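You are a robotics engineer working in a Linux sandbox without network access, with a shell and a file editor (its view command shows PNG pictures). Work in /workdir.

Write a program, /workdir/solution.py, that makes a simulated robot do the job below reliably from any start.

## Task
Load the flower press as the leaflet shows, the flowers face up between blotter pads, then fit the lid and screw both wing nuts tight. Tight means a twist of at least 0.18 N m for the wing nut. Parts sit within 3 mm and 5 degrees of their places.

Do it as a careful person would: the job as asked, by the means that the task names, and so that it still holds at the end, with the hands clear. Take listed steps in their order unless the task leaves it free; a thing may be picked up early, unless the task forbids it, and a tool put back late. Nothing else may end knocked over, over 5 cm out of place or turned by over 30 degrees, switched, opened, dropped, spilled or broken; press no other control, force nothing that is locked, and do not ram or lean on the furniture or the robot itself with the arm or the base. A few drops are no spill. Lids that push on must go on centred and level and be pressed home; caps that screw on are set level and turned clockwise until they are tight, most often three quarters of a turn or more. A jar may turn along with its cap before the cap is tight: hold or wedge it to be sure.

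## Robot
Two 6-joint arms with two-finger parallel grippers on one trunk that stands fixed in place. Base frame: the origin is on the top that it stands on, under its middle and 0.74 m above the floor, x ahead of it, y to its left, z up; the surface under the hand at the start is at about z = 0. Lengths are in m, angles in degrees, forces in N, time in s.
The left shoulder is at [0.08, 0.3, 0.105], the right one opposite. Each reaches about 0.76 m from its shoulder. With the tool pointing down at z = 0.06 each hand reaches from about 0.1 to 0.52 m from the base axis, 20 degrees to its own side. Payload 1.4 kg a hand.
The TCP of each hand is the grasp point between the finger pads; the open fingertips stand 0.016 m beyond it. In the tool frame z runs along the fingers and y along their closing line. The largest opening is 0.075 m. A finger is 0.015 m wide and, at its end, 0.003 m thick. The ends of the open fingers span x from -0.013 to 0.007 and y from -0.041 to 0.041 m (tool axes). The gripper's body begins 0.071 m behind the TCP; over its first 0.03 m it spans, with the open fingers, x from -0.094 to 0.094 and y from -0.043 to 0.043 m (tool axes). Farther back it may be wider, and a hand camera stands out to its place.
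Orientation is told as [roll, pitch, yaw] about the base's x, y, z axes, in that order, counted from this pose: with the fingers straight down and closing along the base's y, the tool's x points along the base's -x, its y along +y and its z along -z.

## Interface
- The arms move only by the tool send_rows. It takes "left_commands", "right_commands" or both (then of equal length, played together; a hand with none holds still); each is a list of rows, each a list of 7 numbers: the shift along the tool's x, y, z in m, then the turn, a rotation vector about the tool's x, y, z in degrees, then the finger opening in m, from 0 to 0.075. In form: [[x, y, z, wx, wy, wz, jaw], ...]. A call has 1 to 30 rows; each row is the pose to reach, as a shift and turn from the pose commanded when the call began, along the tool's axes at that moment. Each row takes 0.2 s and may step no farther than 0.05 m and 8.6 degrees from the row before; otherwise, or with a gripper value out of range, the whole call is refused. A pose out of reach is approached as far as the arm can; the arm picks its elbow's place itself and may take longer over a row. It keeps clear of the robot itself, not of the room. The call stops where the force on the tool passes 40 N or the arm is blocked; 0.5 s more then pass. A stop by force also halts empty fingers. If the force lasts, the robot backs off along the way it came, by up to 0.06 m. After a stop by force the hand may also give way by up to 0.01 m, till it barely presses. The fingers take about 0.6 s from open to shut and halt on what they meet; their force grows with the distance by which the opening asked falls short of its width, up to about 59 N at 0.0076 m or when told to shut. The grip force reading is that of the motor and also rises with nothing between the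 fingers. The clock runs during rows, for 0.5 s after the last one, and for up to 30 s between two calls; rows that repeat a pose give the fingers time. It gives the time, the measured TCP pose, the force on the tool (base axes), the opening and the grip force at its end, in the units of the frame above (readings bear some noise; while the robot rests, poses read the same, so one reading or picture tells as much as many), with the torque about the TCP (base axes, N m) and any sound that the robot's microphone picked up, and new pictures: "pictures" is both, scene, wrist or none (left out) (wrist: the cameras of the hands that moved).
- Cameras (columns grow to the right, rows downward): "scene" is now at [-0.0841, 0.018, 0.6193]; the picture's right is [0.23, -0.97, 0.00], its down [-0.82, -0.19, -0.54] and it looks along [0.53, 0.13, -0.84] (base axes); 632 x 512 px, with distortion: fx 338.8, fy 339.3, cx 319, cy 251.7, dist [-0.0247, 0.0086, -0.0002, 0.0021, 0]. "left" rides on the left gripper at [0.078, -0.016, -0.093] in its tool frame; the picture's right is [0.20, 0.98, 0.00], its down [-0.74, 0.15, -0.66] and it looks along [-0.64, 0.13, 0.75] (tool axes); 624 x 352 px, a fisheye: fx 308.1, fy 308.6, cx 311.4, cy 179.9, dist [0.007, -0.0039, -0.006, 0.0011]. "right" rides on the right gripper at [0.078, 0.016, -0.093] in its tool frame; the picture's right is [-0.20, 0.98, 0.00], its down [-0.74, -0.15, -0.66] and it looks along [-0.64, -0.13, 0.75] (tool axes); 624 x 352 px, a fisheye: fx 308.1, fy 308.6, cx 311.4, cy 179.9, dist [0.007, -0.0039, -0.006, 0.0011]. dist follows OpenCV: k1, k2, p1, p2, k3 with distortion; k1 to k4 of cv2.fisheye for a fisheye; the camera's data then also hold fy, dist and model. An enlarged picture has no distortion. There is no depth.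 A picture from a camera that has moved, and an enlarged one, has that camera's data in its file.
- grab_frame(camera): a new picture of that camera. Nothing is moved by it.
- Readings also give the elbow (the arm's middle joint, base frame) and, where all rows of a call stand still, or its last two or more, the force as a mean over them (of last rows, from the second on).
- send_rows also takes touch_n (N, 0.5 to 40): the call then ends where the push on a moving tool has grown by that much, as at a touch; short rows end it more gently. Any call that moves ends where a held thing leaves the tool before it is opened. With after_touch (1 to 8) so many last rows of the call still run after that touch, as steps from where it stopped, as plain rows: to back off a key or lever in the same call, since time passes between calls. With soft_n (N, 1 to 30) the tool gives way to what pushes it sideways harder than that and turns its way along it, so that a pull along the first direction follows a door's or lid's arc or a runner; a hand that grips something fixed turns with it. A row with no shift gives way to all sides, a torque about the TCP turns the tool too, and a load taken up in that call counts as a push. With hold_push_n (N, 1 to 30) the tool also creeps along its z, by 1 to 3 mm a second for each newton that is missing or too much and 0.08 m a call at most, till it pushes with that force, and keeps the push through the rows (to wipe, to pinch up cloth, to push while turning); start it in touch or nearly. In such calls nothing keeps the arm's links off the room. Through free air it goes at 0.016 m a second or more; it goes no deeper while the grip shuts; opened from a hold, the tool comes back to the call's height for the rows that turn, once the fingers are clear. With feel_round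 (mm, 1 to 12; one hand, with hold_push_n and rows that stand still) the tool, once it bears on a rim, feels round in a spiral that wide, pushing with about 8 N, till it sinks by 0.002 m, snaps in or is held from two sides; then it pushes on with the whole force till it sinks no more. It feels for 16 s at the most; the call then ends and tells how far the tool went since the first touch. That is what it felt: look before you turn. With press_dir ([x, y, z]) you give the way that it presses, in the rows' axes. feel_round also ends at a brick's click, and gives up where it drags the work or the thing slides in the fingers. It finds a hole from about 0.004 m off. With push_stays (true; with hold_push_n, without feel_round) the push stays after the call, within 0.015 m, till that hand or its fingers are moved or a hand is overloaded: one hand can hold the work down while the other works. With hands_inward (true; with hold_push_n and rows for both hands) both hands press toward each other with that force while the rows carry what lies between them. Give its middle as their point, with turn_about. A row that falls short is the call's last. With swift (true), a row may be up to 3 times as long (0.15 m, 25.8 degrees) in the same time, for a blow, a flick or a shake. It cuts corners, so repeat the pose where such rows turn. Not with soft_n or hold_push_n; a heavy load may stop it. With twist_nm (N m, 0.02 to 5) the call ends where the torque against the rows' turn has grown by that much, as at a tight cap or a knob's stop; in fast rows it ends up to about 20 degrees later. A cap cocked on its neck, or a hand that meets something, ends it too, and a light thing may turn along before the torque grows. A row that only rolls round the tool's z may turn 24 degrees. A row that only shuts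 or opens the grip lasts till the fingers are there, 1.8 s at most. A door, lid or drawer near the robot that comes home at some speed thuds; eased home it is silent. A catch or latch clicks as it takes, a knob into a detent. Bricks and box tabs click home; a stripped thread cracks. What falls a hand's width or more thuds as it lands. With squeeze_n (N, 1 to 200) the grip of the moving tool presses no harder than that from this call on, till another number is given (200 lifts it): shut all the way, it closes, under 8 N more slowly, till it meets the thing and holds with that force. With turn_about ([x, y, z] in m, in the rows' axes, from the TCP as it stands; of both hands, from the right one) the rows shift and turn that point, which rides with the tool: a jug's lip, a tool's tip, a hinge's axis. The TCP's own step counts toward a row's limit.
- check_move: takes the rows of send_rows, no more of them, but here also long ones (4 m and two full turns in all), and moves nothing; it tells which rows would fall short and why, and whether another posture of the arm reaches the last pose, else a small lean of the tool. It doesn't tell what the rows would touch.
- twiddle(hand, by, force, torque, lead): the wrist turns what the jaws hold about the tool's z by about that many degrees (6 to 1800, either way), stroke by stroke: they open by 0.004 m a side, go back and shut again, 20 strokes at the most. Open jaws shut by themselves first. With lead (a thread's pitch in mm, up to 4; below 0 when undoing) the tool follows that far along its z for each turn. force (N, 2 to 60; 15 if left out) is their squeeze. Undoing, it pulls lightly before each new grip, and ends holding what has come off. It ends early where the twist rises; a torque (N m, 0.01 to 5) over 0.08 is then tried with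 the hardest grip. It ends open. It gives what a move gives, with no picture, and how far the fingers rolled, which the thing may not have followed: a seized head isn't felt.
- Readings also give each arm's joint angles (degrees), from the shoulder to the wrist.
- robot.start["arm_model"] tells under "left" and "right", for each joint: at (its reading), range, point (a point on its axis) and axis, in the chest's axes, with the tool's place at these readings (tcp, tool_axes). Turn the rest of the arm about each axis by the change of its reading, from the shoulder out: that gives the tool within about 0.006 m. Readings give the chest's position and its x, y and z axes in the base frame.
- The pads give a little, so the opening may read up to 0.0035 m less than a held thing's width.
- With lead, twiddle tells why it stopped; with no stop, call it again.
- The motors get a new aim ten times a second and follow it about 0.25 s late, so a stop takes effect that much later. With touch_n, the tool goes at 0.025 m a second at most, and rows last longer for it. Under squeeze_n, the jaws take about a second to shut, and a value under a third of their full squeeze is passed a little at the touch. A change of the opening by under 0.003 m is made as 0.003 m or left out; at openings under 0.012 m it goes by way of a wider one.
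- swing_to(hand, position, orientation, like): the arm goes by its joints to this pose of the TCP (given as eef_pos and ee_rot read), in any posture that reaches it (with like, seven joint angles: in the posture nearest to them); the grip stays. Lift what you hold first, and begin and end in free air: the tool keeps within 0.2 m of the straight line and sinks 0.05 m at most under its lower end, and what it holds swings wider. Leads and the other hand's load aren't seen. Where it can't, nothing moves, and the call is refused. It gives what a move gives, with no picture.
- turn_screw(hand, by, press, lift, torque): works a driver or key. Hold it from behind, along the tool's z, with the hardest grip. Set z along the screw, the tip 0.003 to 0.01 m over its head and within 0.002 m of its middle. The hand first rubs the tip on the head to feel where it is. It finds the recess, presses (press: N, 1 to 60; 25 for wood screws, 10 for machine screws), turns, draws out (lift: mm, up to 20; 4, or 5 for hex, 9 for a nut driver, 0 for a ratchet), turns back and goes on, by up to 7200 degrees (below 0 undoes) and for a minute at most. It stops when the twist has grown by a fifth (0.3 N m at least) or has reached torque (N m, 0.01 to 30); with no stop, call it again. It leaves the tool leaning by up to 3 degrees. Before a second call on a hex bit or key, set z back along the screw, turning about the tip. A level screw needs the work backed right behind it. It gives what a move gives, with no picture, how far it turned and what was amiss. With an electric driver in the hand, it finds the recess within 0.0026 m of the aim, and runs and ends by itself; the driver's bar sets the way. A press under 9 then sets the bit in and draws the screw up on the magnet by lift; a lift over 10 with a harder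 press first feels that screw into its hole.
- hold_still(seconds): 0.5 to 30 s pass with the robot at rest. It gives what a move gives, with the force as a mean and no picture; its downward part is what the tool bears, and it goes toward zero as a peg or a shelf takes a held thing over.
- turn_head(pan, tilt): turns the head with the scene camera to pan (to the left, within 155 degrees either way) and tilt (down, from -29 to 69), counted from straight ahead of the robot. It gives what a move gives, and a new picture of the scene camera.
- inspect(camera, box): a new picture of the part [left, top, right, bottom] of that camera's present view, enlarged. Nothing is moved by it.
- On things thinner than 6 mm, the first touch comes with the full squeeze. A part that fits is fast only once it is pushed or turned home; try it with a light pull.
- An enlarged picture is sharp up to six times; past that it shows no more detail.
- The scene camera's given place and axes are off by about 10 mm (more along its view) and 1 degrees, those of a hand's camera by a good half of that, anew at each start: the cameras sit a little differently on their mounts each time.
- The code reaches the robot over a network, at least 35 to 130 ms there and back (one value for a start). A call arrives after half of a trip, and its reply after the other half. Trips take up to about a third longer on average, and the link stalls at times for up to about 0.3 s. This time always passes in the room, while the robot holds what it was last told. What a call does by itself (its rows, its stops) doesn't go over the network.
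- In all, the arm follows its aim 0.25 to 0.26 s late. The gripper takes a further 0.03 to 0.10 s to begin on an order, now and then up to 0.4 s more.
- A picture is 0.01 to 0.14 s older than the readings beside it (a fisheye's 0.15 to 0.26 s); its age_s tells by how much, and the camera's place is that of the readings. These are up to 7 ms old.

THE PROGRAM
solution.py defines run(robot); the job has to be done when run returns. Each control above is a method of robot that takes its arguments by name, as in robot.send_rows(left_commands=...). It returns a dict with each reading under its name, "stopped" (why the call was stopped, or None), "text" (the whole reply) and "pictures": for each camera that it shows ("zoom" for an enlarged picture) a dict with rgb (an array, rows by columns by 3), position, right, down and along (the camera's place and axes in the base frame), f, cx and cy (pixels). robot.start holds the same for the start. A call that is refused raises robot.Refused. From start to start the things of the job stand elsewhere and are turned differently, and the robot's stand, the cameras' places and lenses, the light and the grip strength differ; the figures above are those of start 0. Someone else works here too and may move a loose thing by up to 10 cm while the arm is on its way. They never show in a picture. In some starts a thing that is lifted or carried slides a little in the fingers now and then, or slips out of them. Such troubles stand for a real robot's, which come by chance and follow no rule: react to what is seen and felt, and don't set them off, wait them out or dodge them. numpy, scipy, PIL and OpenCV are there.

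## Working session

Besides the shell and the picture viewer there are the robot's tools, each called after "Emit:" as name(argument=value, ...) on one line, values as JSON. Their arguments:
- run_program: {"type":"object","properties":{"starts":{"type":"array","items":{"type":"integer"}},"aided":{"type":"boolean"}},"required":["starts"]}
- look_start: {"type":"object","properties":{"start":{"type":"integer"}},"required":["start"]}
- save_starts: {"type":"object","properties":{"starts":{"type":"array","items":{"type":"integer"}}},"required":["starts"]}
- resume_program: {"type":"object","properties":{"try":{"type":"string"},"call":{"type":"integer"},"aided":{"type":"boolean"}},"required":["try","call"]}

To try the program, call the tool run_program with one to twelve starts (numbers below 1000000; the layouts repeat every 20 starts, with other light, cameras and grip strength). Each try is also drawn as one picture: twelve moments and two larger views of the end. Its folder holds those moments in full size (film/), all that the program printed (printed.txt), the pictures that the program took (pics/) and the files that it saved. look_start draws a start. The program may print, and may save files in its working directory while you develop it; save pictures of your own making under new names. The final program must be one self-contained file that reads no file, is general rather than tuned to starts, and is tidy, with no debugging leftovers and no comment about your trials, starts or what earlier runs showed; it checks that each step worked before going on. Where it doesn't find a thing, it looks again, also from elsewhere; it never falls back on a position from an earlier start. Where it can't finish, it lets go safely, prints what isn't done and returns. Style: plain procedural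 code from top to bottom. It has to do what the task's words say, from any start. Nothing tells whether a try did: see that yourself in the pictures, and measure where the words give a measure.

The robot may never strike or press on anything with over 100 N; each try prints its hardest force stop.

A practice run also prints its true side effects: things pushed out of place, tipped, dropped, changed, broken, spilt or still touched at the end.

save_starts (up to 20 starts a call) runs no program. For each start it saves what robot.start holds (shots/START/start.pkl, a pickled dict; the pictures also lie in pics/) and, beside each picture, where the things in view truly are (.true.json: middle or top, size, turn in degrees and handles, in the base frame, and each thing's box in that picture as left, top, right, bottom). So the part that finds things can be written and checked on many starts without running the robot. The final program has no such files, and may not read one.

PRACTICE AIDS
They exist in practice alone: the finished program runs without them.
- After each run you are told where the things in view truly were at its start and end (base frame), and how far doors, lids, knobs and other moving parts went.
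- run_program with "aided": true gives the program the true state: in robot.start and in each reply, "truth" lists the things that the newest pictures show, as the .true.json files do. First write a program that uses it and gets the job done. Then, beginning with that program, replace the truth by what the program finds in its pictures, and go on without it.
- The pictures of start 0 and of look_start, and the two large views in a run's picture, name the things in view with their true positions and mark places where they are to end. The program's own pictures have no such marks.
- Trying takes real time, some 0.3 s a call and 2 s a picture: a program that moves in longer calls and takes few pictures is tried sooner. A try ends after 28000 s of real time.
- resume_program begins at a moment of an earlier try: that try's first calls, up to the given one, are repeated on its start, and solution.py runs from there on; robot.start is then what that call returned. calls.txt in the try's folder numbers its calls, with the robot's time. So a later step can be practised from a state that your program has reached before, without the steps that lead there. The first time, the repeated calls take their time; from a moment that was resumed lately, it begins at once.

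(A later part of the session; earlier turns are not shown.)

```bash
cd /workdir && wc -l src/*.py && cat src/00_head.py src/10_geom.py
```

```text
   55 src/00_head.py
   80 src/10_geom.py
  344 src/20_arm.py
  138 src/30_cam.py
  147 src/40_edges.py
  185 src/45_small.py
  211 src/50_calib.py
  184 src/55_bench.py
  220 src/60_slabs.py
  196 src/70_flowers.py
   14 src/90_run.py
 1774 total
"""Loads the flower press as its leaflet shows, fits the lid and screws both wing nuts tight.

The arms' readings are off by some degrees, so the program first calibrates arms and cameras on the
parts, whose shapes it knows. The left hand then does the work at the press; the right hand passes
it the flowers that lie beyond its reach.
"""
from types import SimpleNamespace as Bag

import cv2
import numpy as np
from scipy.ndimage import gaussian_filter1d, map_coordinates
from scipy.optimize import least_squares, nnls
from scipy.spatial import cKDTree
from scipy.spatial.transform import Rotation

DEG = np.pi / 180
UP = np.array([0.0, 0.0, 1.0])

# The kit, in metres. Slabs are given as half length, half width and thickness.
LAYERS = ("yellow", "purple", "pink")
SLAB = {"base": (0.105, 0.040, 0.015), "pad": (0.100, 0.028, 0.006), "lid": (0.105, 0.029, 0.012)}
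BOARD_TOP = 0.008
RESTING_TOP = {"base": 0.023, "pad": 0.022, "lid": 0.020}
BOLT_X, BOLT_R, BOLT_TOP, HOLE_R = 0.083, 0.003, 0.096, 0.0042
SPOT_PITCH, SPOT_R = 0.048, 0.02075
FLOWER_R, FLOWER_H, HEART_R, HEART_Z = 0.019, 0.009, 0.0052, 0.0073
FLOWER_RINGS = ((0.0194, 0.002), (0.01825, 0.0058))
HUB_R, HUB_H, WING_HALF = 0.0073, 0.0085, 0.0015
WING = ((0.0074, 0.0018), (0.0134, 0.0045), (0.0165, 0.0131), (0.0163, 0.0166), (0.010, 0.0181), (0.0061, 0.0099))

# The robot.
JOINTS = [0, 1, 3, 4, 5, 6]
TIP = 0.016
FINGER_END = (0.0055, 0.002)
WRIST = (-0.0445, 0.0, -0.166)
OPEN = 0.075
TRAVEL_Z = 0.128

# Friction and play are mastered by bringing each joint to rest from the same side, the way of RUN_UP.
RUN_UP = np.array([1.0, 1.0, 1.0, -1.0, 1.0, 1.0])
LEAD = np.array([0.7, 0.6, 0.5, 0.5, 0.8, 1.0]) * DEG
SHORT = np.array([0.03, 0.08, 0.05, 0.05, 0.05, 0.05]) * DEG
SIDEWAYS = np.array([True, False, False, False, True, True])

job = Bag()


class Trouble(Exception):
    """A step that could not be done."""


class Mishap(Exception):
    """An attempt that went wrong and may be made again."""


# ---------------------------------------------------------------- geometry

def spin(vector):
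    return cv2.Rodrigues(np.array(vector, float))[0]


def spin_vector(R):
    axis = np.array([R[2, 1] - R[1, 2], R[0, 2] - R[2, 0], R[1, 0] - R[0, 1]]) / 2
    sine, cosine = np.linalg.norm(axis), (R[0, 0] + R[1, 1] + R[2, 2] - 1) / 2
    if sine < 1e-4:
        return axis if cosine > 0 else cv2.Rodrigues(np.ascontiguousarray(R))[0].ravel()
    return axis * np.arctan2(sine, cosine) / sine


def pose(R=np.eye(3), p=(0, 0, 0)):
    T = np.eye(4)
    T[:3, :3], T[:3, 3] = R, p
    return T


def inverse(T):
    return pose(T[:3, :3].T, -T[:3, :3].T @ T[:3, 3])


def apply(T, points):
    return np.asarray(points, float) @ T[:3, :3].T + T[:3, 3]


def nudged(T, twist):
    """The pose shifted, and turned about its own origin, along the base's axes."""
    return pose(spin(twist[3:]) @ T[:3, :3], T[:3, 3] + twist[:3])


def gap(goal, T):
    return np.r_[goal[:3, 3] - T[:3, 3], spin_vector(goal[:3, :3] @ T[:3, :3].T)]


def raised(T, dz):
    return pose(T[:3, :3], T[:3, 3] + dz * UP)


def level(x, y, z, yaw):
    return pose(spin(yaw * UP), (x, y, z))


def heading(T):
    return np.arctan2(T[1, 0], T[0, 0])


def facing(T):
    """The way that a hand's camera faces."""
    return np.arctan2(-T[0, 1], T[1, 1])


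def tilt(T):
    return np.arccos(min(1.0, abs(T[2, 2])))


def wrap(angle, period=2 * np.pi):
    return (angle + period / 2) % period - period / 2


def unit(v):
    return v / (np.linalg.norm(v, axis=-1, keepdims=True) + 1e-12)


def apart(a, b):
    return float(np.hypot(a[0] - b[0], a[1] - b[1]))


def squared(axes):
    U, _, V = np.linalg.svd(np.array(axes, float).T)
    return U @ V


def hand_axes(yaw, lean=0.0, roll=0.0):
    """Fingers down, the hand's camera facing along yaw; lean swings the fingertips that way."""
    return spin(yaw * UP) @ spin([0, -lean, 0]) @ spin([roll, 0, 0]) @ np.diag([-1.0, 1.0, -1.0])
```

```bash
cd /workdir && cat src/20_arm.py
```

```text
# ---------------------------------------------------------------- arms

# An arm's errors: joint offsets, sag for each metre of lever, the camera's twist, the stand's shift and tilt.
ERROR_MEAN = np.r_[np.zeros(6), np.array([1, 0, 4, 5]) * DEG, np.zeros(11)]
ERROR_SPREAD = np.r_[np.full(6, 2 * DEG), np.array([1, 1.5, 3, 3]) * DEG, np.full(3, 0.004), np.full(3, 0.8 * DEG),
                     np.full(3, 0.008), np.full(2, 1 * DEG)]
PLAY = np.array([0.2, 0, 0, 0.2, 0.2, 0.2]) * DEG


def make_arm(name, start):
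    """An arm as it truly stands; its model is the arm as readings and commands take it."""
    given, chest = start["arm_model"][name], np.array(start["chest position"])
    model = Bag(zero=np.array(given["at"])[JOINTS] * DEG, points=np.array(given["point"])[JOINTS] + chest,
                axes=unit(np.array(given["axis"])[JOINTS]),
                home=pose(squared(given["tool_axes"]), np.array(given["tcp"]) + chest))
    arm = Bag(name=name, model=model, zero=model.zero, limits=np.array(given["range"])[JOINTS] * DEG,
              command=model.home, motor=model.zero.copy(), slack=np.zeros(6),
              lag=np.array([[-0.6, -1.6, -1.2, -1.0, -0.9, -1.1], [0.55, 1.1, 1.1, 1.0, 1.0, 1.1]]) * DEG,
              mount=inverse(model.home) @ camera_pose(start["pictures"][name]),
              lens=lens_of(start["pictures"][name]), jaw=OPEN, width=OPEN, tint=None, reply={}, tips=[], in_step=True,
              parked=False, primed=False)
    set_errors(arm, ERROR_MEAN.copy())
    return arm


def stand(arm, errors):
    foot = pose(p=arm.model.points[0])
    return nudged(foot, np.r_[errors[16:21], 0]) @ inverse(foot)


def set_errors(arm, errors):
    T = stand(arm, errors)
    arm.errors, arm.home = errors, T @ arm.model.home
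    arm.points, arm.axes = apply(T, arm.model.points), arm.model.axes @ T[:3, :3].T
    arm.eye = nudged(arm.mount, errors[10:16])


def chain(arm, q):
    """The tool's pose at these joint angles, and each joint's place and axis."""
    R, p, places, axes = np.eye(3), np.zeros(3), [], []
    for point, axis, turn in zip(arm.points, arm.axes, q - arm.zero):
        places.append(R @ point + p)
        axes.append(R @ axis)
        R = R @ spin(axis * turn)
        p = places[-1] - R @ point
    return pose(R, p) @ arm.home, np.array(places), np.array(axes)


def jacobian(point, places, axes):
    return np.vstack([np.cross(axes, point - places).T, axes.T])


def solve(arm, T, seed):
    """The joint angles nearest to the seed that give this pose, or None."""
    q = seed.copy()
    for _ in range(40):
        here, places, axes = chain(arm, q)
        miss = gap(T, here)
        if np.abs(miss).max() < 2e-6:
            return q
        J = jacobian(here[:3, 3], places, axes)
        step = np.linalg.solve(J.T @ J + 1e-6 * np.eye(6), J.T @ miss)
        q += step * min(1.0, 0.4 / np.abs(step).max())
    return None


def bend(arm, q, errors):
    """By how much the links stand off their motors, play aside."""
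    T, places, axes = chain(arm.model, q)
    lever = np.cross(axes[1:5], apply(T, (-0.02, 0, -0.06)) - places[1:5]) @ -UP
    return errors[:6] + np.r_[0, errors[6:10] * lever, 0]


def links(arm, motor, slack, errors):
    return motor + bend(arm, motor, errors) + PLAY * slack


def posture(arm):
    return links(arm, arm.motor, arm.slack, arm.errors)


def tool(arm):
    """Where the tool truly is."""
    return chain(arm, posture(arm))[0]


def within_limits(arm, q, margin=2.5 * DEG):
    motor = q - arm.errors[:6]
    return bool(np.all(motor > arm.limits[:, 0] + margin) and np.all(motor < arm.limits[:, 1] - margin)
                and motor[2] > 24 * DEG)


def azimuth(arm, place):
    return np.arctan2(place[1] - arm.points[0][1], place[0] - arm.points[0][0])


def reach(arm, T, margin=2.5 * DEG):
    """The elbow-up posture for a pose of the tool, or None if the arm cannot take it."""
    wrist, camera = apply(T, [WRIST, (0.1, 0, -0.09)])
    if apart(wrist, arm.points[0]) < 0.145 + 0.2 * margin or apart(camera, arm.points[0]) < 0.075 + 0.2 * margin:
        return None
    way, sense = azimuth(arm, wrist), np.sign(arm.axes[[0, 5], 2])
    seed = np.array([way * sense[0], 0.3, 1.5, 1.3, np.pi / 2, wrap(facing(T) - way) * sense[1]])
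    q = solve(arm, T, seed)
    return q if q is not None and within_limits(arm, q, margin) else None


def leaned(arm, T, most, point=(0, 0, TIP), margin=2.5 * DEG):
    """The pose, leaned outward about a point of the tool no more than the arm needs; or None."""
    pivot = apply(T, point)
    axis = unit(np.cross(pivot - arm.points[0], UP))
    for lean in np.arange(0, most + 1e-6, 1.5 * DEG):
        R = spin(axis * lean) @ T[:3, :3]
        candidate = pose(R, pivot - R @ point)
        if reach(arm, candidate, margin) is not None:
            return candidate
    return None


def read_pose(reply, name):
    roll, pitch, yaw = np.array(reply[name + "_ee_rot"]) * DEG
    return pose(hand_axes(yaw, -pitch, roll), reply[name + "_eef_pos"])


def take_reading(arm, reply):
    rough = np.array(reply[arm.name + "_joint angles"])[JOINTS] * DEG
    picture = (reply.get("pictures") or {}).get(arm.name)
    read = camera_pose(picture) @ inverse(arm.mount) if picture else read_pose(reply, arm.name)
    motor = solve(arm.model, read, rough)
    if motor is None or np.abs(motor - rough).max() > 0.5 * DEG:
        motor = rough
    arm.slack = np.clip(arm.slack - (motor - arm.motor) / PLAY.max(), -1, 1)
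    arm.motor, arm.width, arm.reply = motor, reply[arm.name + "_width"], reply


def send(arm, commands, jaws=None, **options):
    """Plays joint commands as rows, with more rows between those that lie too far apart."""
    jaws = [arm.jaw] * len(commands) if jaws is None else jaws
    steps, last, arm.parked, arm.primed = [], arm.command, False, False
    for q, jaw in zip(commands, jaws):
        T = chain(arm.model, np.clip(q, arm.limits[:, 0] + 0.1 * DEG, arm.limits[:, 1] - 0.1 * DEG))[0]
        way = gap(T, last)
        turn = spin_vector(last[:3, :3].T @ T[:3, :3])
        widest = 23 if np.linalg.norm(way[:3]) < 1e-6 and np.hypot(*turn[:2]) < 1e-5 else 8.4
        count = int(max(np.linalg.norm(way[:3]) / 0.048, np.linalg.norm(turn) / (widest * DEG))) + 1
        steps += [(nudged(last, way * k / count), jaw) for k in range(1, count + 1)]
        last = T
    for first in range(0, len(steps), 30):
        rows, begin = [], arm.command
        for T, jaw in steps[first:first + 30]:
            local = inverse(arm.command) @ T
            rows.append([float(v) for v in (*local[:3, 3], *spin_vector(local[:3, :3]) / DEG, jaw)])
        extra = {k: v for k, v in options.items() if k != "pictures" or first + 30 >= len(steps)}
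        reply = job.robot.send_rows(**{arm.name + "_commands": rows}, **extra)
        arm.command, arm.jaw = T, jaw
        take_reading(arm, reply)
        if reply["stopped"] or any("out of reach" in key for key in reply):
            arm.command = nearest_on_way([begin] + [T for T, _ in steps[first:first + 30]], read_pose(reply, arm.name))
            arm.in_step = False
            return False
    return True


def nearest_on_way(way, T):
    """Where a stop leaves the command: on the rows' line, as far along as the tool got."""
    poses = [nudged(a, gap(b, a) * share) for a, b in zip(way, way[1:]) for share in np.linspace(0, 1, 11)]
    return min(poses, key=lambda P: np.linalg.norm(gap(P, T) * [1, 1, 1, 0.1, 0.1, 0.1]))


def get_in_step(arm):
    """After a stop, makes sure of the commanded pose by naming it outright. It needs free air."""
    if not arm.in_step:
        T = chain(arm.model, arm.motor + lag_along(arm, 0))[0]
        angles = Rotation.from_matrix(T[:3, :3] @ hand_axes(0)).as_euler("xyz", degrees=True)
        try:
            take_reading(arm, job.robot.swing_to(hand=arm.name, position=T[:3, 3].tolist(), orientation=angles.tolist()))
            arm.command, arm.in_step = T, True
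        except job.robot.Refused:
            pass


def motor_for(arm, q, direction):
    """The motor angles that bring the links to q, coming along the direction."""
    return q - bend(arm, q - arm.errors[:6], arm.errors) + PLAY * direction


def lag_along(arm, direction):
    """How far a command must lead its motor to overcome friction; midway for a joint at rest."""
    return arm.lag.mean(0) + direction * (arm.lag[1] - arm.lag[0]) / 2


def commands_for(arm, path):
    """Joint commands that make the links follow a path in spite of friction and play."""
    commands, at, motor, direction = [], posture(arm), arm.motor, np.zeros(6)
    for q in path:
        moves = np.abs(q - at) > 0.08 * DEG
        direction = np.where(moves, np.sign(q - at), direction)
        motor = np.where(moves, motor_for(arm, q, direction), motor)
        at = np.where(moves, q, at)
        commands.append(motor + lag_along(arm, direction))
    return commands, motor, direction


def route(arm, start, goal, step):
    """Postures from one to another, with the tool on a straight line."""
    a, b = chain(arm, start)[0], chain(arm, goal)[0]
    count = int(max(np.linalg.norm(b[:3, 3] - a[:3, 3]) / step, np.abs(goal - start).max() / (7.5 * DEG))) + 1
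    path = []
    for share in np.arange(1, count + 1) / count:
        rough = start + share * (goal - start)
        q = solve(arm, pose(chain(arm, rough)[0][:3, :3], a[:3, 3] + share * (b[:3, 3] - a[:3, 3])), rough)
        path.append(q if q is not None and within_limits(arm, q, 1.5 * DEG) else rough)
    return path


def run_up(arm, q):
    """Commands that back every joint off and bring it to q from the same side as always."""
    motor = motor_for(arm, q, RUN_UP)
    back = motor - RUN_UP * 0.9 * DEG + lag_along(arm, -RUN_UP)
    end = motor + lag_along(arm, RUN_UP)
    ramp = [end - RUN_UP * short * DEG for short in (0.9, 0.6, 0.3, 0, 0, 0)]
    return [back, back] + ramp + [motor + lag_along(arm, 0)], motor


def learn_lag(arm, motor, direction, rate):
    miss = np.clip(motor - arm.motor, -0.5 * DEG, 0.5 * DEG)
    arm.lag[0] += rate * miss * (direction < 0)
    arm.lag[1] += rate * miss * (direction > 0)


def posture_for(arm, T):
    q = reach(arm, T, 1.2 * DEG)
    if q is None:
        raise Mishap("the %s hand cannot reach %s" % (arm.name, T[:3, 3].round(3)))
    return q


def play(arm, commands, jaw=None, **options):
    if not send(arm, commands, None if jaw is None else [jaw] * len(commands), **options):
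        raise Mishap(arm.reply["stopped"] or "the %s hand fell short" % arm.name)


def move(arm, goals, step=0.035, exact=False, **options):
    """Takes the tool through these poses. An exact move ends with a run-up, which needs free air."""
    path, q = [], posture(arm)
    for T in goals:
        goal = posture_for(arm, T)
        path += route(arm, q, goal, step)
        q = goal
    if exact:
        ending, motor = run_up(arm, q)
        play(arm, commands_for(arm, path[:-1])[0] + ending, **options)
        arm.slack, arm.primed = -RUN_UP, True
        learn_lag(arm, motor, RUN_UP, 0.6)
    else:
        commands, motor, direction = commands_for(arm, path)
        play(arm, commands + [commands[-1]] * 2 + [motor + lag_along(arm, 0)], **options)


def above(arm, goal, rise):
    """A pose over the goal from which every joint comes to it the way of the run-up."""
    q = posture_for(arm, goal)
    lead = RUN_UP * (q - posture_for(arm, raised(goal, rise)))
    return chain(arm, q - RUN_UP * np.maximum(lead, LEAD))[0]


def glide(arm, way):
    """Turns the joints on by these angles the way of the run-up, first those that move the tool sideways."""
    way = np.where(way > 0.04 * DEG, way, 0)
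    motor, commands = arm.motor, []
    for part in (way * SIDEWAYS, way * ~SIDEWAYS) if way.max() > DEG else (way,):
        motor, last = motor + RUN_UP * part, np.minimum(part, 0.9 * DEG)
        shares = np.linspace(1, 0, int(np.ceil((part - last).max() / DEG)) + 1)[1:]
        shorts = [last + share * (part - last) for share in shares]
        shorts += [np.minimum(last, short * DEG) for short in (0.6, 0.3) if short * DEG < last.max()] + [0, 0, 0]
        commands += [motor + lag_along(arm, RUN_UP * (part > 0)) - RUN_UP * short for short in shorts]
    play(arm, commands + [motor + lag_along(arm, 0)])
    arm.primed = True
    if np.abs(motor - arm.motor).max() < 0.7 * DEG:
        learn_lag(arm, motor, RUN_UP * (way > 0), 0.4)


def approach(arm, goal, tolerance, rise=0.012, point=(0, 0, TIP), span=0.02):
    """Brings a point that rides with the tool down to its goal; span is the lever on which yaw counts."""
    weights, work, q = np.array([1, 1, 0.7, 0.015, 0.015, span]), pose(p=point), posture_for(arm, goal)
    for attempt in range(5):
        if attempt or not arm.primed or min(RUN_UP * (q - posture(arm))) < -0.05 * DEG:
            lift = goal[2, 3] + rise - tool(arm)[2, 3]
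            move(arm, [raised(tool(arm), lift)] * int(lift > 0.004) + [above(arm, goal, rise)], 0.006, exact=True)
        step = RUN_UP * (motor_for(arm, q, RUN_UP) - arm.motor) - SHORT
        for glides in range(6):
            glide(arm, step)
            T, places, axes = chain(arm, posture(arm))
            miss = weights * gap(goal @ work, T @ work)
            dbg("   glide", (step / DEG).round(2), mm(miss / weights))
            if miss[2] < (-0.003 if glides else -0.007):
                raise Mishap("the hand has landed on something")
            if np.linalg.norm(miss) < tolerance:
                return
            J = weights[:, None] * jacobian((T @ work)[:3, 3], places, axes) * RUN_UP
            step = nnls(np.vstack([J, np.diag([0.03, 0.06, 0.06, 0.02, 0.015, 0.005])]), np.r_[miss, np.zeros(6)])[0]
            step[step < 0.045 * DEG] = 0
            if np.linalg.norm(J @ step - miss) > min(0.8 * np.linalg.norm(miss), 1.2 * tolerance):
                break
        if np.linalg.norm(miss) < tolerance * (1.25 + 0.25 * attempt):
            return
    raise Mishap("the hand would not come to its place")


def way_up(arm, T, z):
    """Poses that lift the tool to a height; straight up for as long as the arm can."""
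    radial = (T[:3, 3] - arm.points[0]) * [1, 1, 0]
    easier, pull, way = unit(radial) * np.sign(0.25 - np.linalg.norm(radial)), 0.0, []
    for dz in np.linspace(0, z - T[2, 3], max(0, int((z - T[2, 3]) / 0.028 + 0.85)) + 1)[1:]:
        for more in np.arange(0, 0.12, 0.008):
            lifted = pose(T[:3, :3], T[:3, 3] + dz * UP + (pull + more) * easier)
            if reach(arm, lifted) is not None:
                way, pull = way + [lifted], pull + more
                break
    return way


def travel(arm, goal, height=TRAVEL_Z, **options):
    """Goes up, across and down to the goal."""
    move(arm, way_up(arm, tool(arm), height) + way_up(arm, goal, height)[::-1] + [goal], **options)


def set_jaw(arm, opening, **options):
    """Opens or shuts the fingers with the arm at rest."""
    take_reading(arm, job.robot.send_rows(**{arm.name + "_commands": [[0.0] * 6 + [opening]] * 2}, **options))
    arm.jaw = opening
    return arm.width


def park(arm):
    """Takes the hand to its own side, out of the scene camera's way."""
    side = np.sign(arm.points[0][1])
    x, y = arm.points[0][:2] + ((0.10, 0.20) if side > 0 else (0.22, -0.10))
    goal = pose(hand_axes(35 * DEG if side > 0 else 0), (x, y, TRAVEL_Z))
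    if not arm.parked:
        travel(arm, goal, step=0.04)
        arm.parked = True
```

```bash
cd /workdir && cat src/30_cam.py src/45_small.py
```

```text
# ---------------------------------------------------------------- pictures

def camera_pose(picture):
    return pose(squared([picture["right"], picture["down"], picture["along"]]), picture["position"])


def project(view, points):
    """The pixels at which points of the base frame show."""
    lens = view.lens
    x, y, z = np.moveaxis((np.asarray(points, float) - view.T[:3, 3]) @ view.T[:3, :3], -1, 0)
    if lens.get("model") == "fisheye":
        radius = np.hypot(x, y) + 1e-12
        angle = np.minimum(np.arctan2(radius, z), 1.5)
        scale = angle * np.polyval([*lens["dist"][::-1], 1], angle ** 2) / radius
        u, v = x * scale, y * scale
    else:
        u, v = x / np.maximum(z, 1e-3), y / np.maximum(z, 1e-3)
        if "dist" in lens:
            k1, k2, p1, p2, k3 = lens["dist"]
            r2 = np.minimum(u * u + v * v, 4)
            scale = 1 + r2 * (k1 + r2 * (k2 + r2 * k3))
            u, v = (u * scale + 2 * p1 * u * v + p2 * (r2 + 2 * u * u),
                    v * scale + p1 * (r2 + 2 * v * v) + 2 * p2 * u * v)
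    return np.stack([lens["cx"] + lens["f"] * u, lens["cy"] + lens.get("fy", lens["f"]) * v], -1).clip(-3e3, 3e3)


def sample(image, pixels, outside=0.0):
    grid = pixels.reshape(len(pixels), -1, 2).astype(np.float32)
    values = cv2.remap(image, grid[..., 0], grid[..., 1], cv2.INTER_LINEAR,
                       borderMode=cv2.BORDER_CONSTANT, borderValue=(outside,) * 4)
    return values.reshape(pixels.shape[:-1] + image.shape[2:])


def lens_of(picture):
    return {"size": np.shape(picture["rgb"])[:2], **{k: v for k, v in picture.items() if k != "rgb"}}


def make_view(picture, T, tint):
    """A picture with its camera's pose, and two hue maps that count from the board's colour."""
    rgb = np.asarray(picture["rgb"], np.float32) + 4
    log = np.log(rgb)
    tint = (0, 0) if tint is None else tint
    view = Bag(lens=lens_of(picture), T=T, rgb=rgb,
               red=log[..., 0] - log[..., 1] - np.float32(tint[0]),
               yellow=log[..., 1] - log[..., 2] - np.float32(tint[1]),
               light=rgb.mean(2), clear=np.ones(rgb.shape[:2], np.float32))
    view.clear[:3] = view.clear[-3:] = view.clear[:, :3] = view.clear[:, -3:] = 0
    return view


def hide(view, corners, margin=3):
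    """Marks the part of the picture that a convex body covers."""
    corners = np.asarray(corners)
    share = np.linspace(0, 1, 5)[:, None, None, None]
    points = (corners[:, None] * share + corners[None] * (1 - share)).reshape(-1, 3)
    hull = cv2.convexHull(project(view, points).round().astype(np.int32))
    view.clear = view.clear.copy()
    cv2.fillConvexPoly(view.clear, hull, 0)
    cv2.polylines(view.clear, [hull], True, 0, 2 * margin + 1)


def finger_parts(width):
    """Convex pieces of both fingers, in the tool's frame."""
    rings = np.array([(16, -5.2, 5.5, 0, 3.2), (-3, -20, 5.5, 0, 6), (-24, -34.5, 6.5, 1, 12),
                      (-47.5, -45.5, 7, 3, 22), (-77.5, -25, 9, 6, 29)]) / 1000
    return [np.array([(x, side * (width / 2 + y), z) for z, back, front, inner, outer in rings[k:k + 2]
                      for x in (back, front) for y in (inner, outer)]) for side in (-1, 1) for k in range(4)]


def hand_view(arm, points=None):
    """What the hand's camera sees now; enlarged round the points if there are any."""
    camera = tool(arm) @ arm.eye
    if points is not None:
        picture = job.robot.inspect(camera=arm.name, box=zoom_box(arm.lens, camera, points))["pictures"]["zoom"]
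    else:
        picture = (arm.reply.get("pictures") or job.robot.grab_frame(camera=arm.name)["pictures"])[arm.name]
    view = make_view(picture, camera, arm.tint)
    for part in finger_parts(arm.width):
        hide(view, apply(tool(arm), part), 2 + round(picture["f"] / 300) if arm.tips else 18)
    return view


def zoom_box(lens, camera, points):
    pixels = project(Bag(lens=lens, T=camera), points)
    height, width = lens["size"]
    low, high = pixels.min(0).clip(0, [width - 20, height - 20]), pixels.max(0).clip(20, [width, height])
    return [int(low[0]), int(low[1]), int(high[0]), int(high[1])]


def scene_view(points):
    """An enlarged picture from the scene camera that takes in these points."""
    camera = nudged(job.scene_given, job.scene_errors)
    picture = job.robot.inspect(camera="scene", box=zoom_box(job.scene_lens, camera, points))["pictures"]["zoom"]
    view = make_view(picture, camera, job.scene_tint)
    for arm in job.arms:
        T, places, _ = chain(arm, posture(arm))
        spine = [arm.points[0] * [1, 1, 0], *places[1:5], T[:3, 3] - 0.06 * T[:3, 2]]
        for a, b in zip(spine, spine[1:]):
            hide(view, np.vstack([box_corners(0.03, 0.03, -0.03, 0.03) + end for end in (a, b)]))
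        for part in finger_parts(arm.width) + [box_corners(0.1, 0.045, -0.11, -0.07)]:
            hide(view, apply(T, part))
    return view


def box_corners(half_x, half_y, low, high):
    return np.array([(x, y, z) for x in (-half_x, half_x) for y in (-half_y, half_y) for z in (low, high)])


def ground_grid(centre, half_x, half_y, z, cell):
    xs, ys = np.arange(-half_x, half_x + 1e-9, cell), np.arange(-half_y, half_y + 1e-9, cell)
    return np.stack(np.broadcast_arrays(centre[0] + xs[:, None], centre[1] + ys[None], z), -1)


def ramp(values, low, high):
    return np.clip((values - low) / (high - low), 0, 1).astype(np.float32)


def likeness(view, kind):
    """From 0 to 1, how much each pixel has the colour of this kind of thing."""
    red, yellow = (cv2.GaussianBlur(channel, (0, 0), 0.8) for channel in (view.red, view.yellow))
    if kind == "pad":
        return ramp(red + 0.5 * yellow, -0.09, -0.19) * ramp(yellow, -0.6, -0.45)
    if kind in ("base", "lid"):
        return ramp(red, 0.07, 0.15) * ramp(yellow, -0.15, -0.02) * ramp(yellow - red, 0.4, 0.2)
    if kind == "board":
        return ramp(np.abs(red), 0.08, 0.04) * ramp(np.abs(yellow), 0.14, 0.08)
    if kind == "green":
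        return ramp(red, -0.25, -0.4) * ramp(yellow, -0.2, -0.05)
    if kind == "brass":
        return ramp(yellow - 0.5 * red, 0.15, 0.35)
    rosy = ramp(red - 0.45 * yellow, 0.16, 0.3) * ramp(yellow, -0.12, -0.28)
    if kind == "purple":
        return rosy * ramp(red + 0.4 * yellow, 0.07, 0.01)
    if kind == "pink":
        return rosy * ramp(red + 0.4 * yellow, 0.01, 0.07)
    return ramp(yellow - red, 0.18, 0.42)


# ---------------------------------------------------------------- flowers and nuts in pictures

def ring(radius, z, count=48):
    angle = np.arange(count) * 2 * np.pi / count
    return np.c_[radius * np.cos(angle), radius * np.sin(angle), np.full(count, z)]


def flower_parts():
    """A flower as a convex cloud of points, from the middle of its underside."""
    return [np.vstack([ring(radius, z) for radius, z in FLOWER_RINGS])]


def nut_parts():
    """A nut's hub and wings as convex clouds of points, from the middle of its underside."""
    corners = np.array(WING)
    outline = np.vstack([np.linspace(a, b, 4, endpoint=False) for a, b in zip(corners, np.roll(corners, -1, 0))])
    wings = [np.array([(side * x, y, z) for x, z in outline for y in (-WING_HALF, WING_HALF)]) for side in (-1, 1)]
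    return [np.vstack([ring(HUB_R, 0), ring(HUB_R, HUB_H)])] + wings


def signed_distance(mask):
    """Pixels from the mask's edge, below zero inside."""
    mask = mask.astype(np.uint8)
    inside, outside = (cv2.distanceTransform(m, cv2.DIST_L2, cv2.DIST_MASK_PRECISE) for m in (mask, 1 - mask))
    return cv2.GaussianBlur(np.where(mask, 0.5 - inside, outside - 0.5).astype(np.float32), (0, 0), 1)


def grown(mask, pixels):
    """The mask grown by a round margin; shrunk if that is below zero."""
    if pixels < 0:
        return ~grown(~mask, -pixels)
    return cv2.distanceTransform((~mask).astype(np.uint8), cv2.DIST_L2, cv2.DIST_MASK_PRECISE) <= pixels


def pixels_per_mm(view, place):
    return 0.001 * view.lens["f"] / np.linalg.norm(place - view.T[:3, 3])


def covered(view, parts, T):
    """The pixels that a shape covers."""
    mask = np.zeros(view.clear.shape, np.uint8)
    for part in parts:
        hull = cv2.convexHull((project(view, apply(T, part)) * 16).astype(np.int32))
        cv2.fillConvexPoly(mask, hull, 1, shift=4)
    return mask > 0


def silhouette(view, parts, T):
    """The points of a shape that lie on its outline and are in plain view."""
    pixels = [project(view, apply(T, part)) for part in parts]
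    hulls = [cv2.convexHull(p.astype(np.float32)) for p in pixels]
    points, pixels = np.vstack(parts), np.vstack(pixels)
    depth = np.max([[cv2.pointPolygonTest(hull, (float(u), float(v)), True) for u, v in pixels] for hull in hulls], 0)
    return points[(depth < 0.05) & (sample(view.clear, pixels[:, None])[:, 0] > 0.99)]


def fit_outline(view, mask, parts, T, spread, anchor=None):
    """Fits a shape's pose to a mask; an anchor is a point of the shape and the pixel where it shows."""
    per_mm = pixels_per_mm(view, T[:3, 3])
    distance, spread, x = signed_distance(mask) / per_mm, np.asarray(spread, float), np.zeros(6)

    def beyond(x, points):
        pixels = project(view, apply(nudged(T, x * spread), points))
        return map_coordinates(distance, pixels.T[::-1], order=1, mode="nearest")

    def misses(x, points, scale):
        miss = beyond(x, points) / scale
        extra = [] if anchor is None else (project(view, apply(nudged(T, x * spread), anchor[0])) - anchor[1]) / per_mm
        return np.r_[0.7 * miss / (1 + miss ** 2) ** 0.4, 4 * np.array(extra), x]

    for scale in (2.0, 1.0, 0.5, 0.35):
        points = silhouette(view, parts, nudged(T, x * spread))
        if len(points) < 10:
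            return Bag(T=T, cover=0.0, snug=0.0)
        x = least_squares(misses, x, args=(points, scale), method="lm", xtol=1e-3).x
    shape = covered(view, parts, nudged(T, x * spread)) & (view.clear > 0)
    return Bag(T=nudged(T, x * spread), cover=(shape & mask).sum() / max(1, shape.sum()),
               snug=np.mean(np.abs(beyond(x, points)) < 0.8))


def patch_near(view, kind, place, radius, low, high):
    """The patch of a colour that lies in an upright cylinder, without threads and specks."""
    region = covered(view, [np.vstack([ring(radius, low), ring(radius, high)])], pose(p=place))
    mask = (likeness(view, kind) > 0.5) & region & (view.clear > 0)
    if kind in LAYERS:
        mask |= (likeness(view, "green") > 0.5) & region & (view.clear > 0)
    thread = 0.35 * pixels_per_mm(view, place)
    mask = grown(grown(mask, -thread), thread) & mask
    count, labels = cv2.connectedComponents(mask.astype(np.uint8))
    core = covered(view, [ring(0.55 * radius, (low + high) / 2)], pose(p=place))
    inner = np.bincount(labels[core & mask], minlength=count)
    return (inner > 0.1 * inner.max())[labels]


def filled(mask):
    """The mask without its holes."""
    contours = cv2.findContours(mask.astype(np.uint8), cv2.RETR_EXTERNAL, cv2.CHAIN_APPROX_SIMPLE)[0]
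    return cv2.drawContours(np.zeros(mask.shape, np.uint8), contours, -1, 1, -1) > 0


def find_heart(view, colour, T, squash, mask):
    """The pixel at the middle of a flower's heart, a smooth disc of another hue; None if it does not show."""
    per_mm, middle = pixels_per_mm(view, T[:3, 3]), project(view, apply(T, HEART_Z * UP))
    half = int(9 * per_mm)
    light = np.log(cv2.GaussianBlur(view.light, (0, 0), max(0.8, 0.2 * per_mm)))
    rough = np.minimum(np.hypot(*np.gradient(light)) * per_mm, 0.3)
    hue = view.red - 0.3 * view.yellow if colour == "yellow" else 0.3 * view.yellow

    def disc(scale):
        kernel = np.zeros((2 * half + 1,) * 2, np.uint8)
        outline = project(view, apply(T, ring(scale * HEART_R, HEART_Z) @ squash)) - middle + half
        return cv2.fillConvexPoly(kernel, (16 * outline).astype(np.int32), 1, shift=4).astype(np.float32)

    def mean(image, kernel):
        return cv2.filter2D(image * view.clear, -1, kernel) / (cv2.filter2D(view.clear, -1, kernel) + 1)

    inner, rim, outer = disc(0.8), disc(1.2) - disc(0.9), disc(1.5) - disc(1.05)
    score = mean(rough, rim) - 2 * mean(rough, inner) + mean(hue, disc(1.0)) - mean(hue, outer)
    score *= covered(view, [ring(0.011, HEART_Z)], T) & grown(mask, -4 * per_mm)
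    shown = cv2.filter2D(view.clear, -1, disc(1.0) / disc(1.0).sum())
    row, column = np.unravel_index((score * (shown > 0.3)).argmax(), score.shape)
    return np.array([column, row], float) if score[row, column] > 0.07 and shown[row, column] > 0.85 else None


def fit_flower(view, colour, T, spread, squash=np.eye(3)):
    """Fits a flower by the tips of its petals and by its heart, or by its green back if it lies face down."""
    per_mm = pixels_per_mm(view, T[:3, 3])
    mask = patch_near(view, colour, T[:3, 3], FLOWER_R + 0.008, -0.004, 0.009)
    if mask.sum() < 150 * per_mm ** 2:
        return Bag(T=T, cover=0.0, snug=0.0, face_down=False, anchored=False)
    mask = filled(grown(grown(mask, 8 * per_mm), -8 * per_mm))
    petals, back = flower_parts()[0] @ squash, mask & (likeness(view, "green") > 0.5)
    face_down = back.sum() > 120 * per_mm ** 2
    if face_down:
        petals, anchor = petals * (1, 1, -1) + FLOWER_H * UP, (FLOWER_H * UP, np.argwhere(back).mean(0)[::-1])
    else:
        heart = find_heart(view, colour, T, squash, mask)
        anchor = None if heart is None else (HEART_Z * UP, heart)
    fit = fit_outline(view, mask, [petals], T, spread, anchor)
    fit.face_down, fit.anchored = face_down, anchor is not None
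    return fit


def fit_nut(view, T, spread, any_yaw=False):
    """Fits a wing nut; its turn is first sought all round if that is not known."""
    mask = filled(patch_near(view, "brass", T[:3, 3], 0.022, -0.002, 0.02))
    parts = nut_parts()
    if any_yaw and mask.any():
        middle = ground_point(view, (columns.mean(), rows.mean()), T[2, 3] + 0.007)
        T = max((level(*middle[:2], T[2, 3], yaw) for yaw in np.arange(0, 180, 10) * DEG),
                key=lambda guess: (covered(view, parts, guess) & mask).sum() / (covered(view, parts, guess) | mask).sum())
    return fit_outline(view, mask, parts, T, spread)


def ground_point(view, pixel, z):
    """The point at this height that shows at a pixel of an enlarged picture."""
    lens = view.lens
    ray = view.T[:3, :3] @ ((pixel[0] - lens["cx"]) / lens["f"], (pixel[1] - lens["cy"]) / lens["f"], 1)
    return view.T[:3, 3] + ray * (z - view.T[2, 3]) / ray[2]


def spots(view, kind, centre, half, z, radius, least):
    """Places where a round patch of a colour and size stands out, the plainest first."""
    cell = 0.002
    grid = ground_grid(centre, half[0] + 0.04, half[1] + 0.04, z, cell)
    pixels = project(view, grid)
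    image = likeness(view, kind)
    if kind in LAYERS:
        image = np.maximum(image, filled(image > 0.5).astype(np.float32))
    evidence = sample(image * view.clear, pixels)
    if kind == "brass":
        evidence[grown(cv2.blur(evidence, (31, 31)) > 0.7, 22)] = 0
    reach_ = np.linalg.norm(ground_grid((0, 0), 0.036, 0.036, 0, cell), axis=-1)
    inside, around = reach_ < radius, (reach_ > radius + 0.005) & (reach_ < radius + 0.012)
    score = cv2.filter2D(evidence, -1, (inside / inside.sum() - 1.2 * around / around.sum()).astype(np.float32))
    score[(np.abs(grid[..., :2] - centre[:2]) > half).any(-1)] = 0
    places = []
    while score.max() > least:
        at = np.unravel_index(score.argmax(), score.shape)
        places.append(Bag(p=grid[at], score=float(score[at])))
        score[np.linalg.norm(grid - grid[at], axis=-1) < 0.03] = 0
    return places
```

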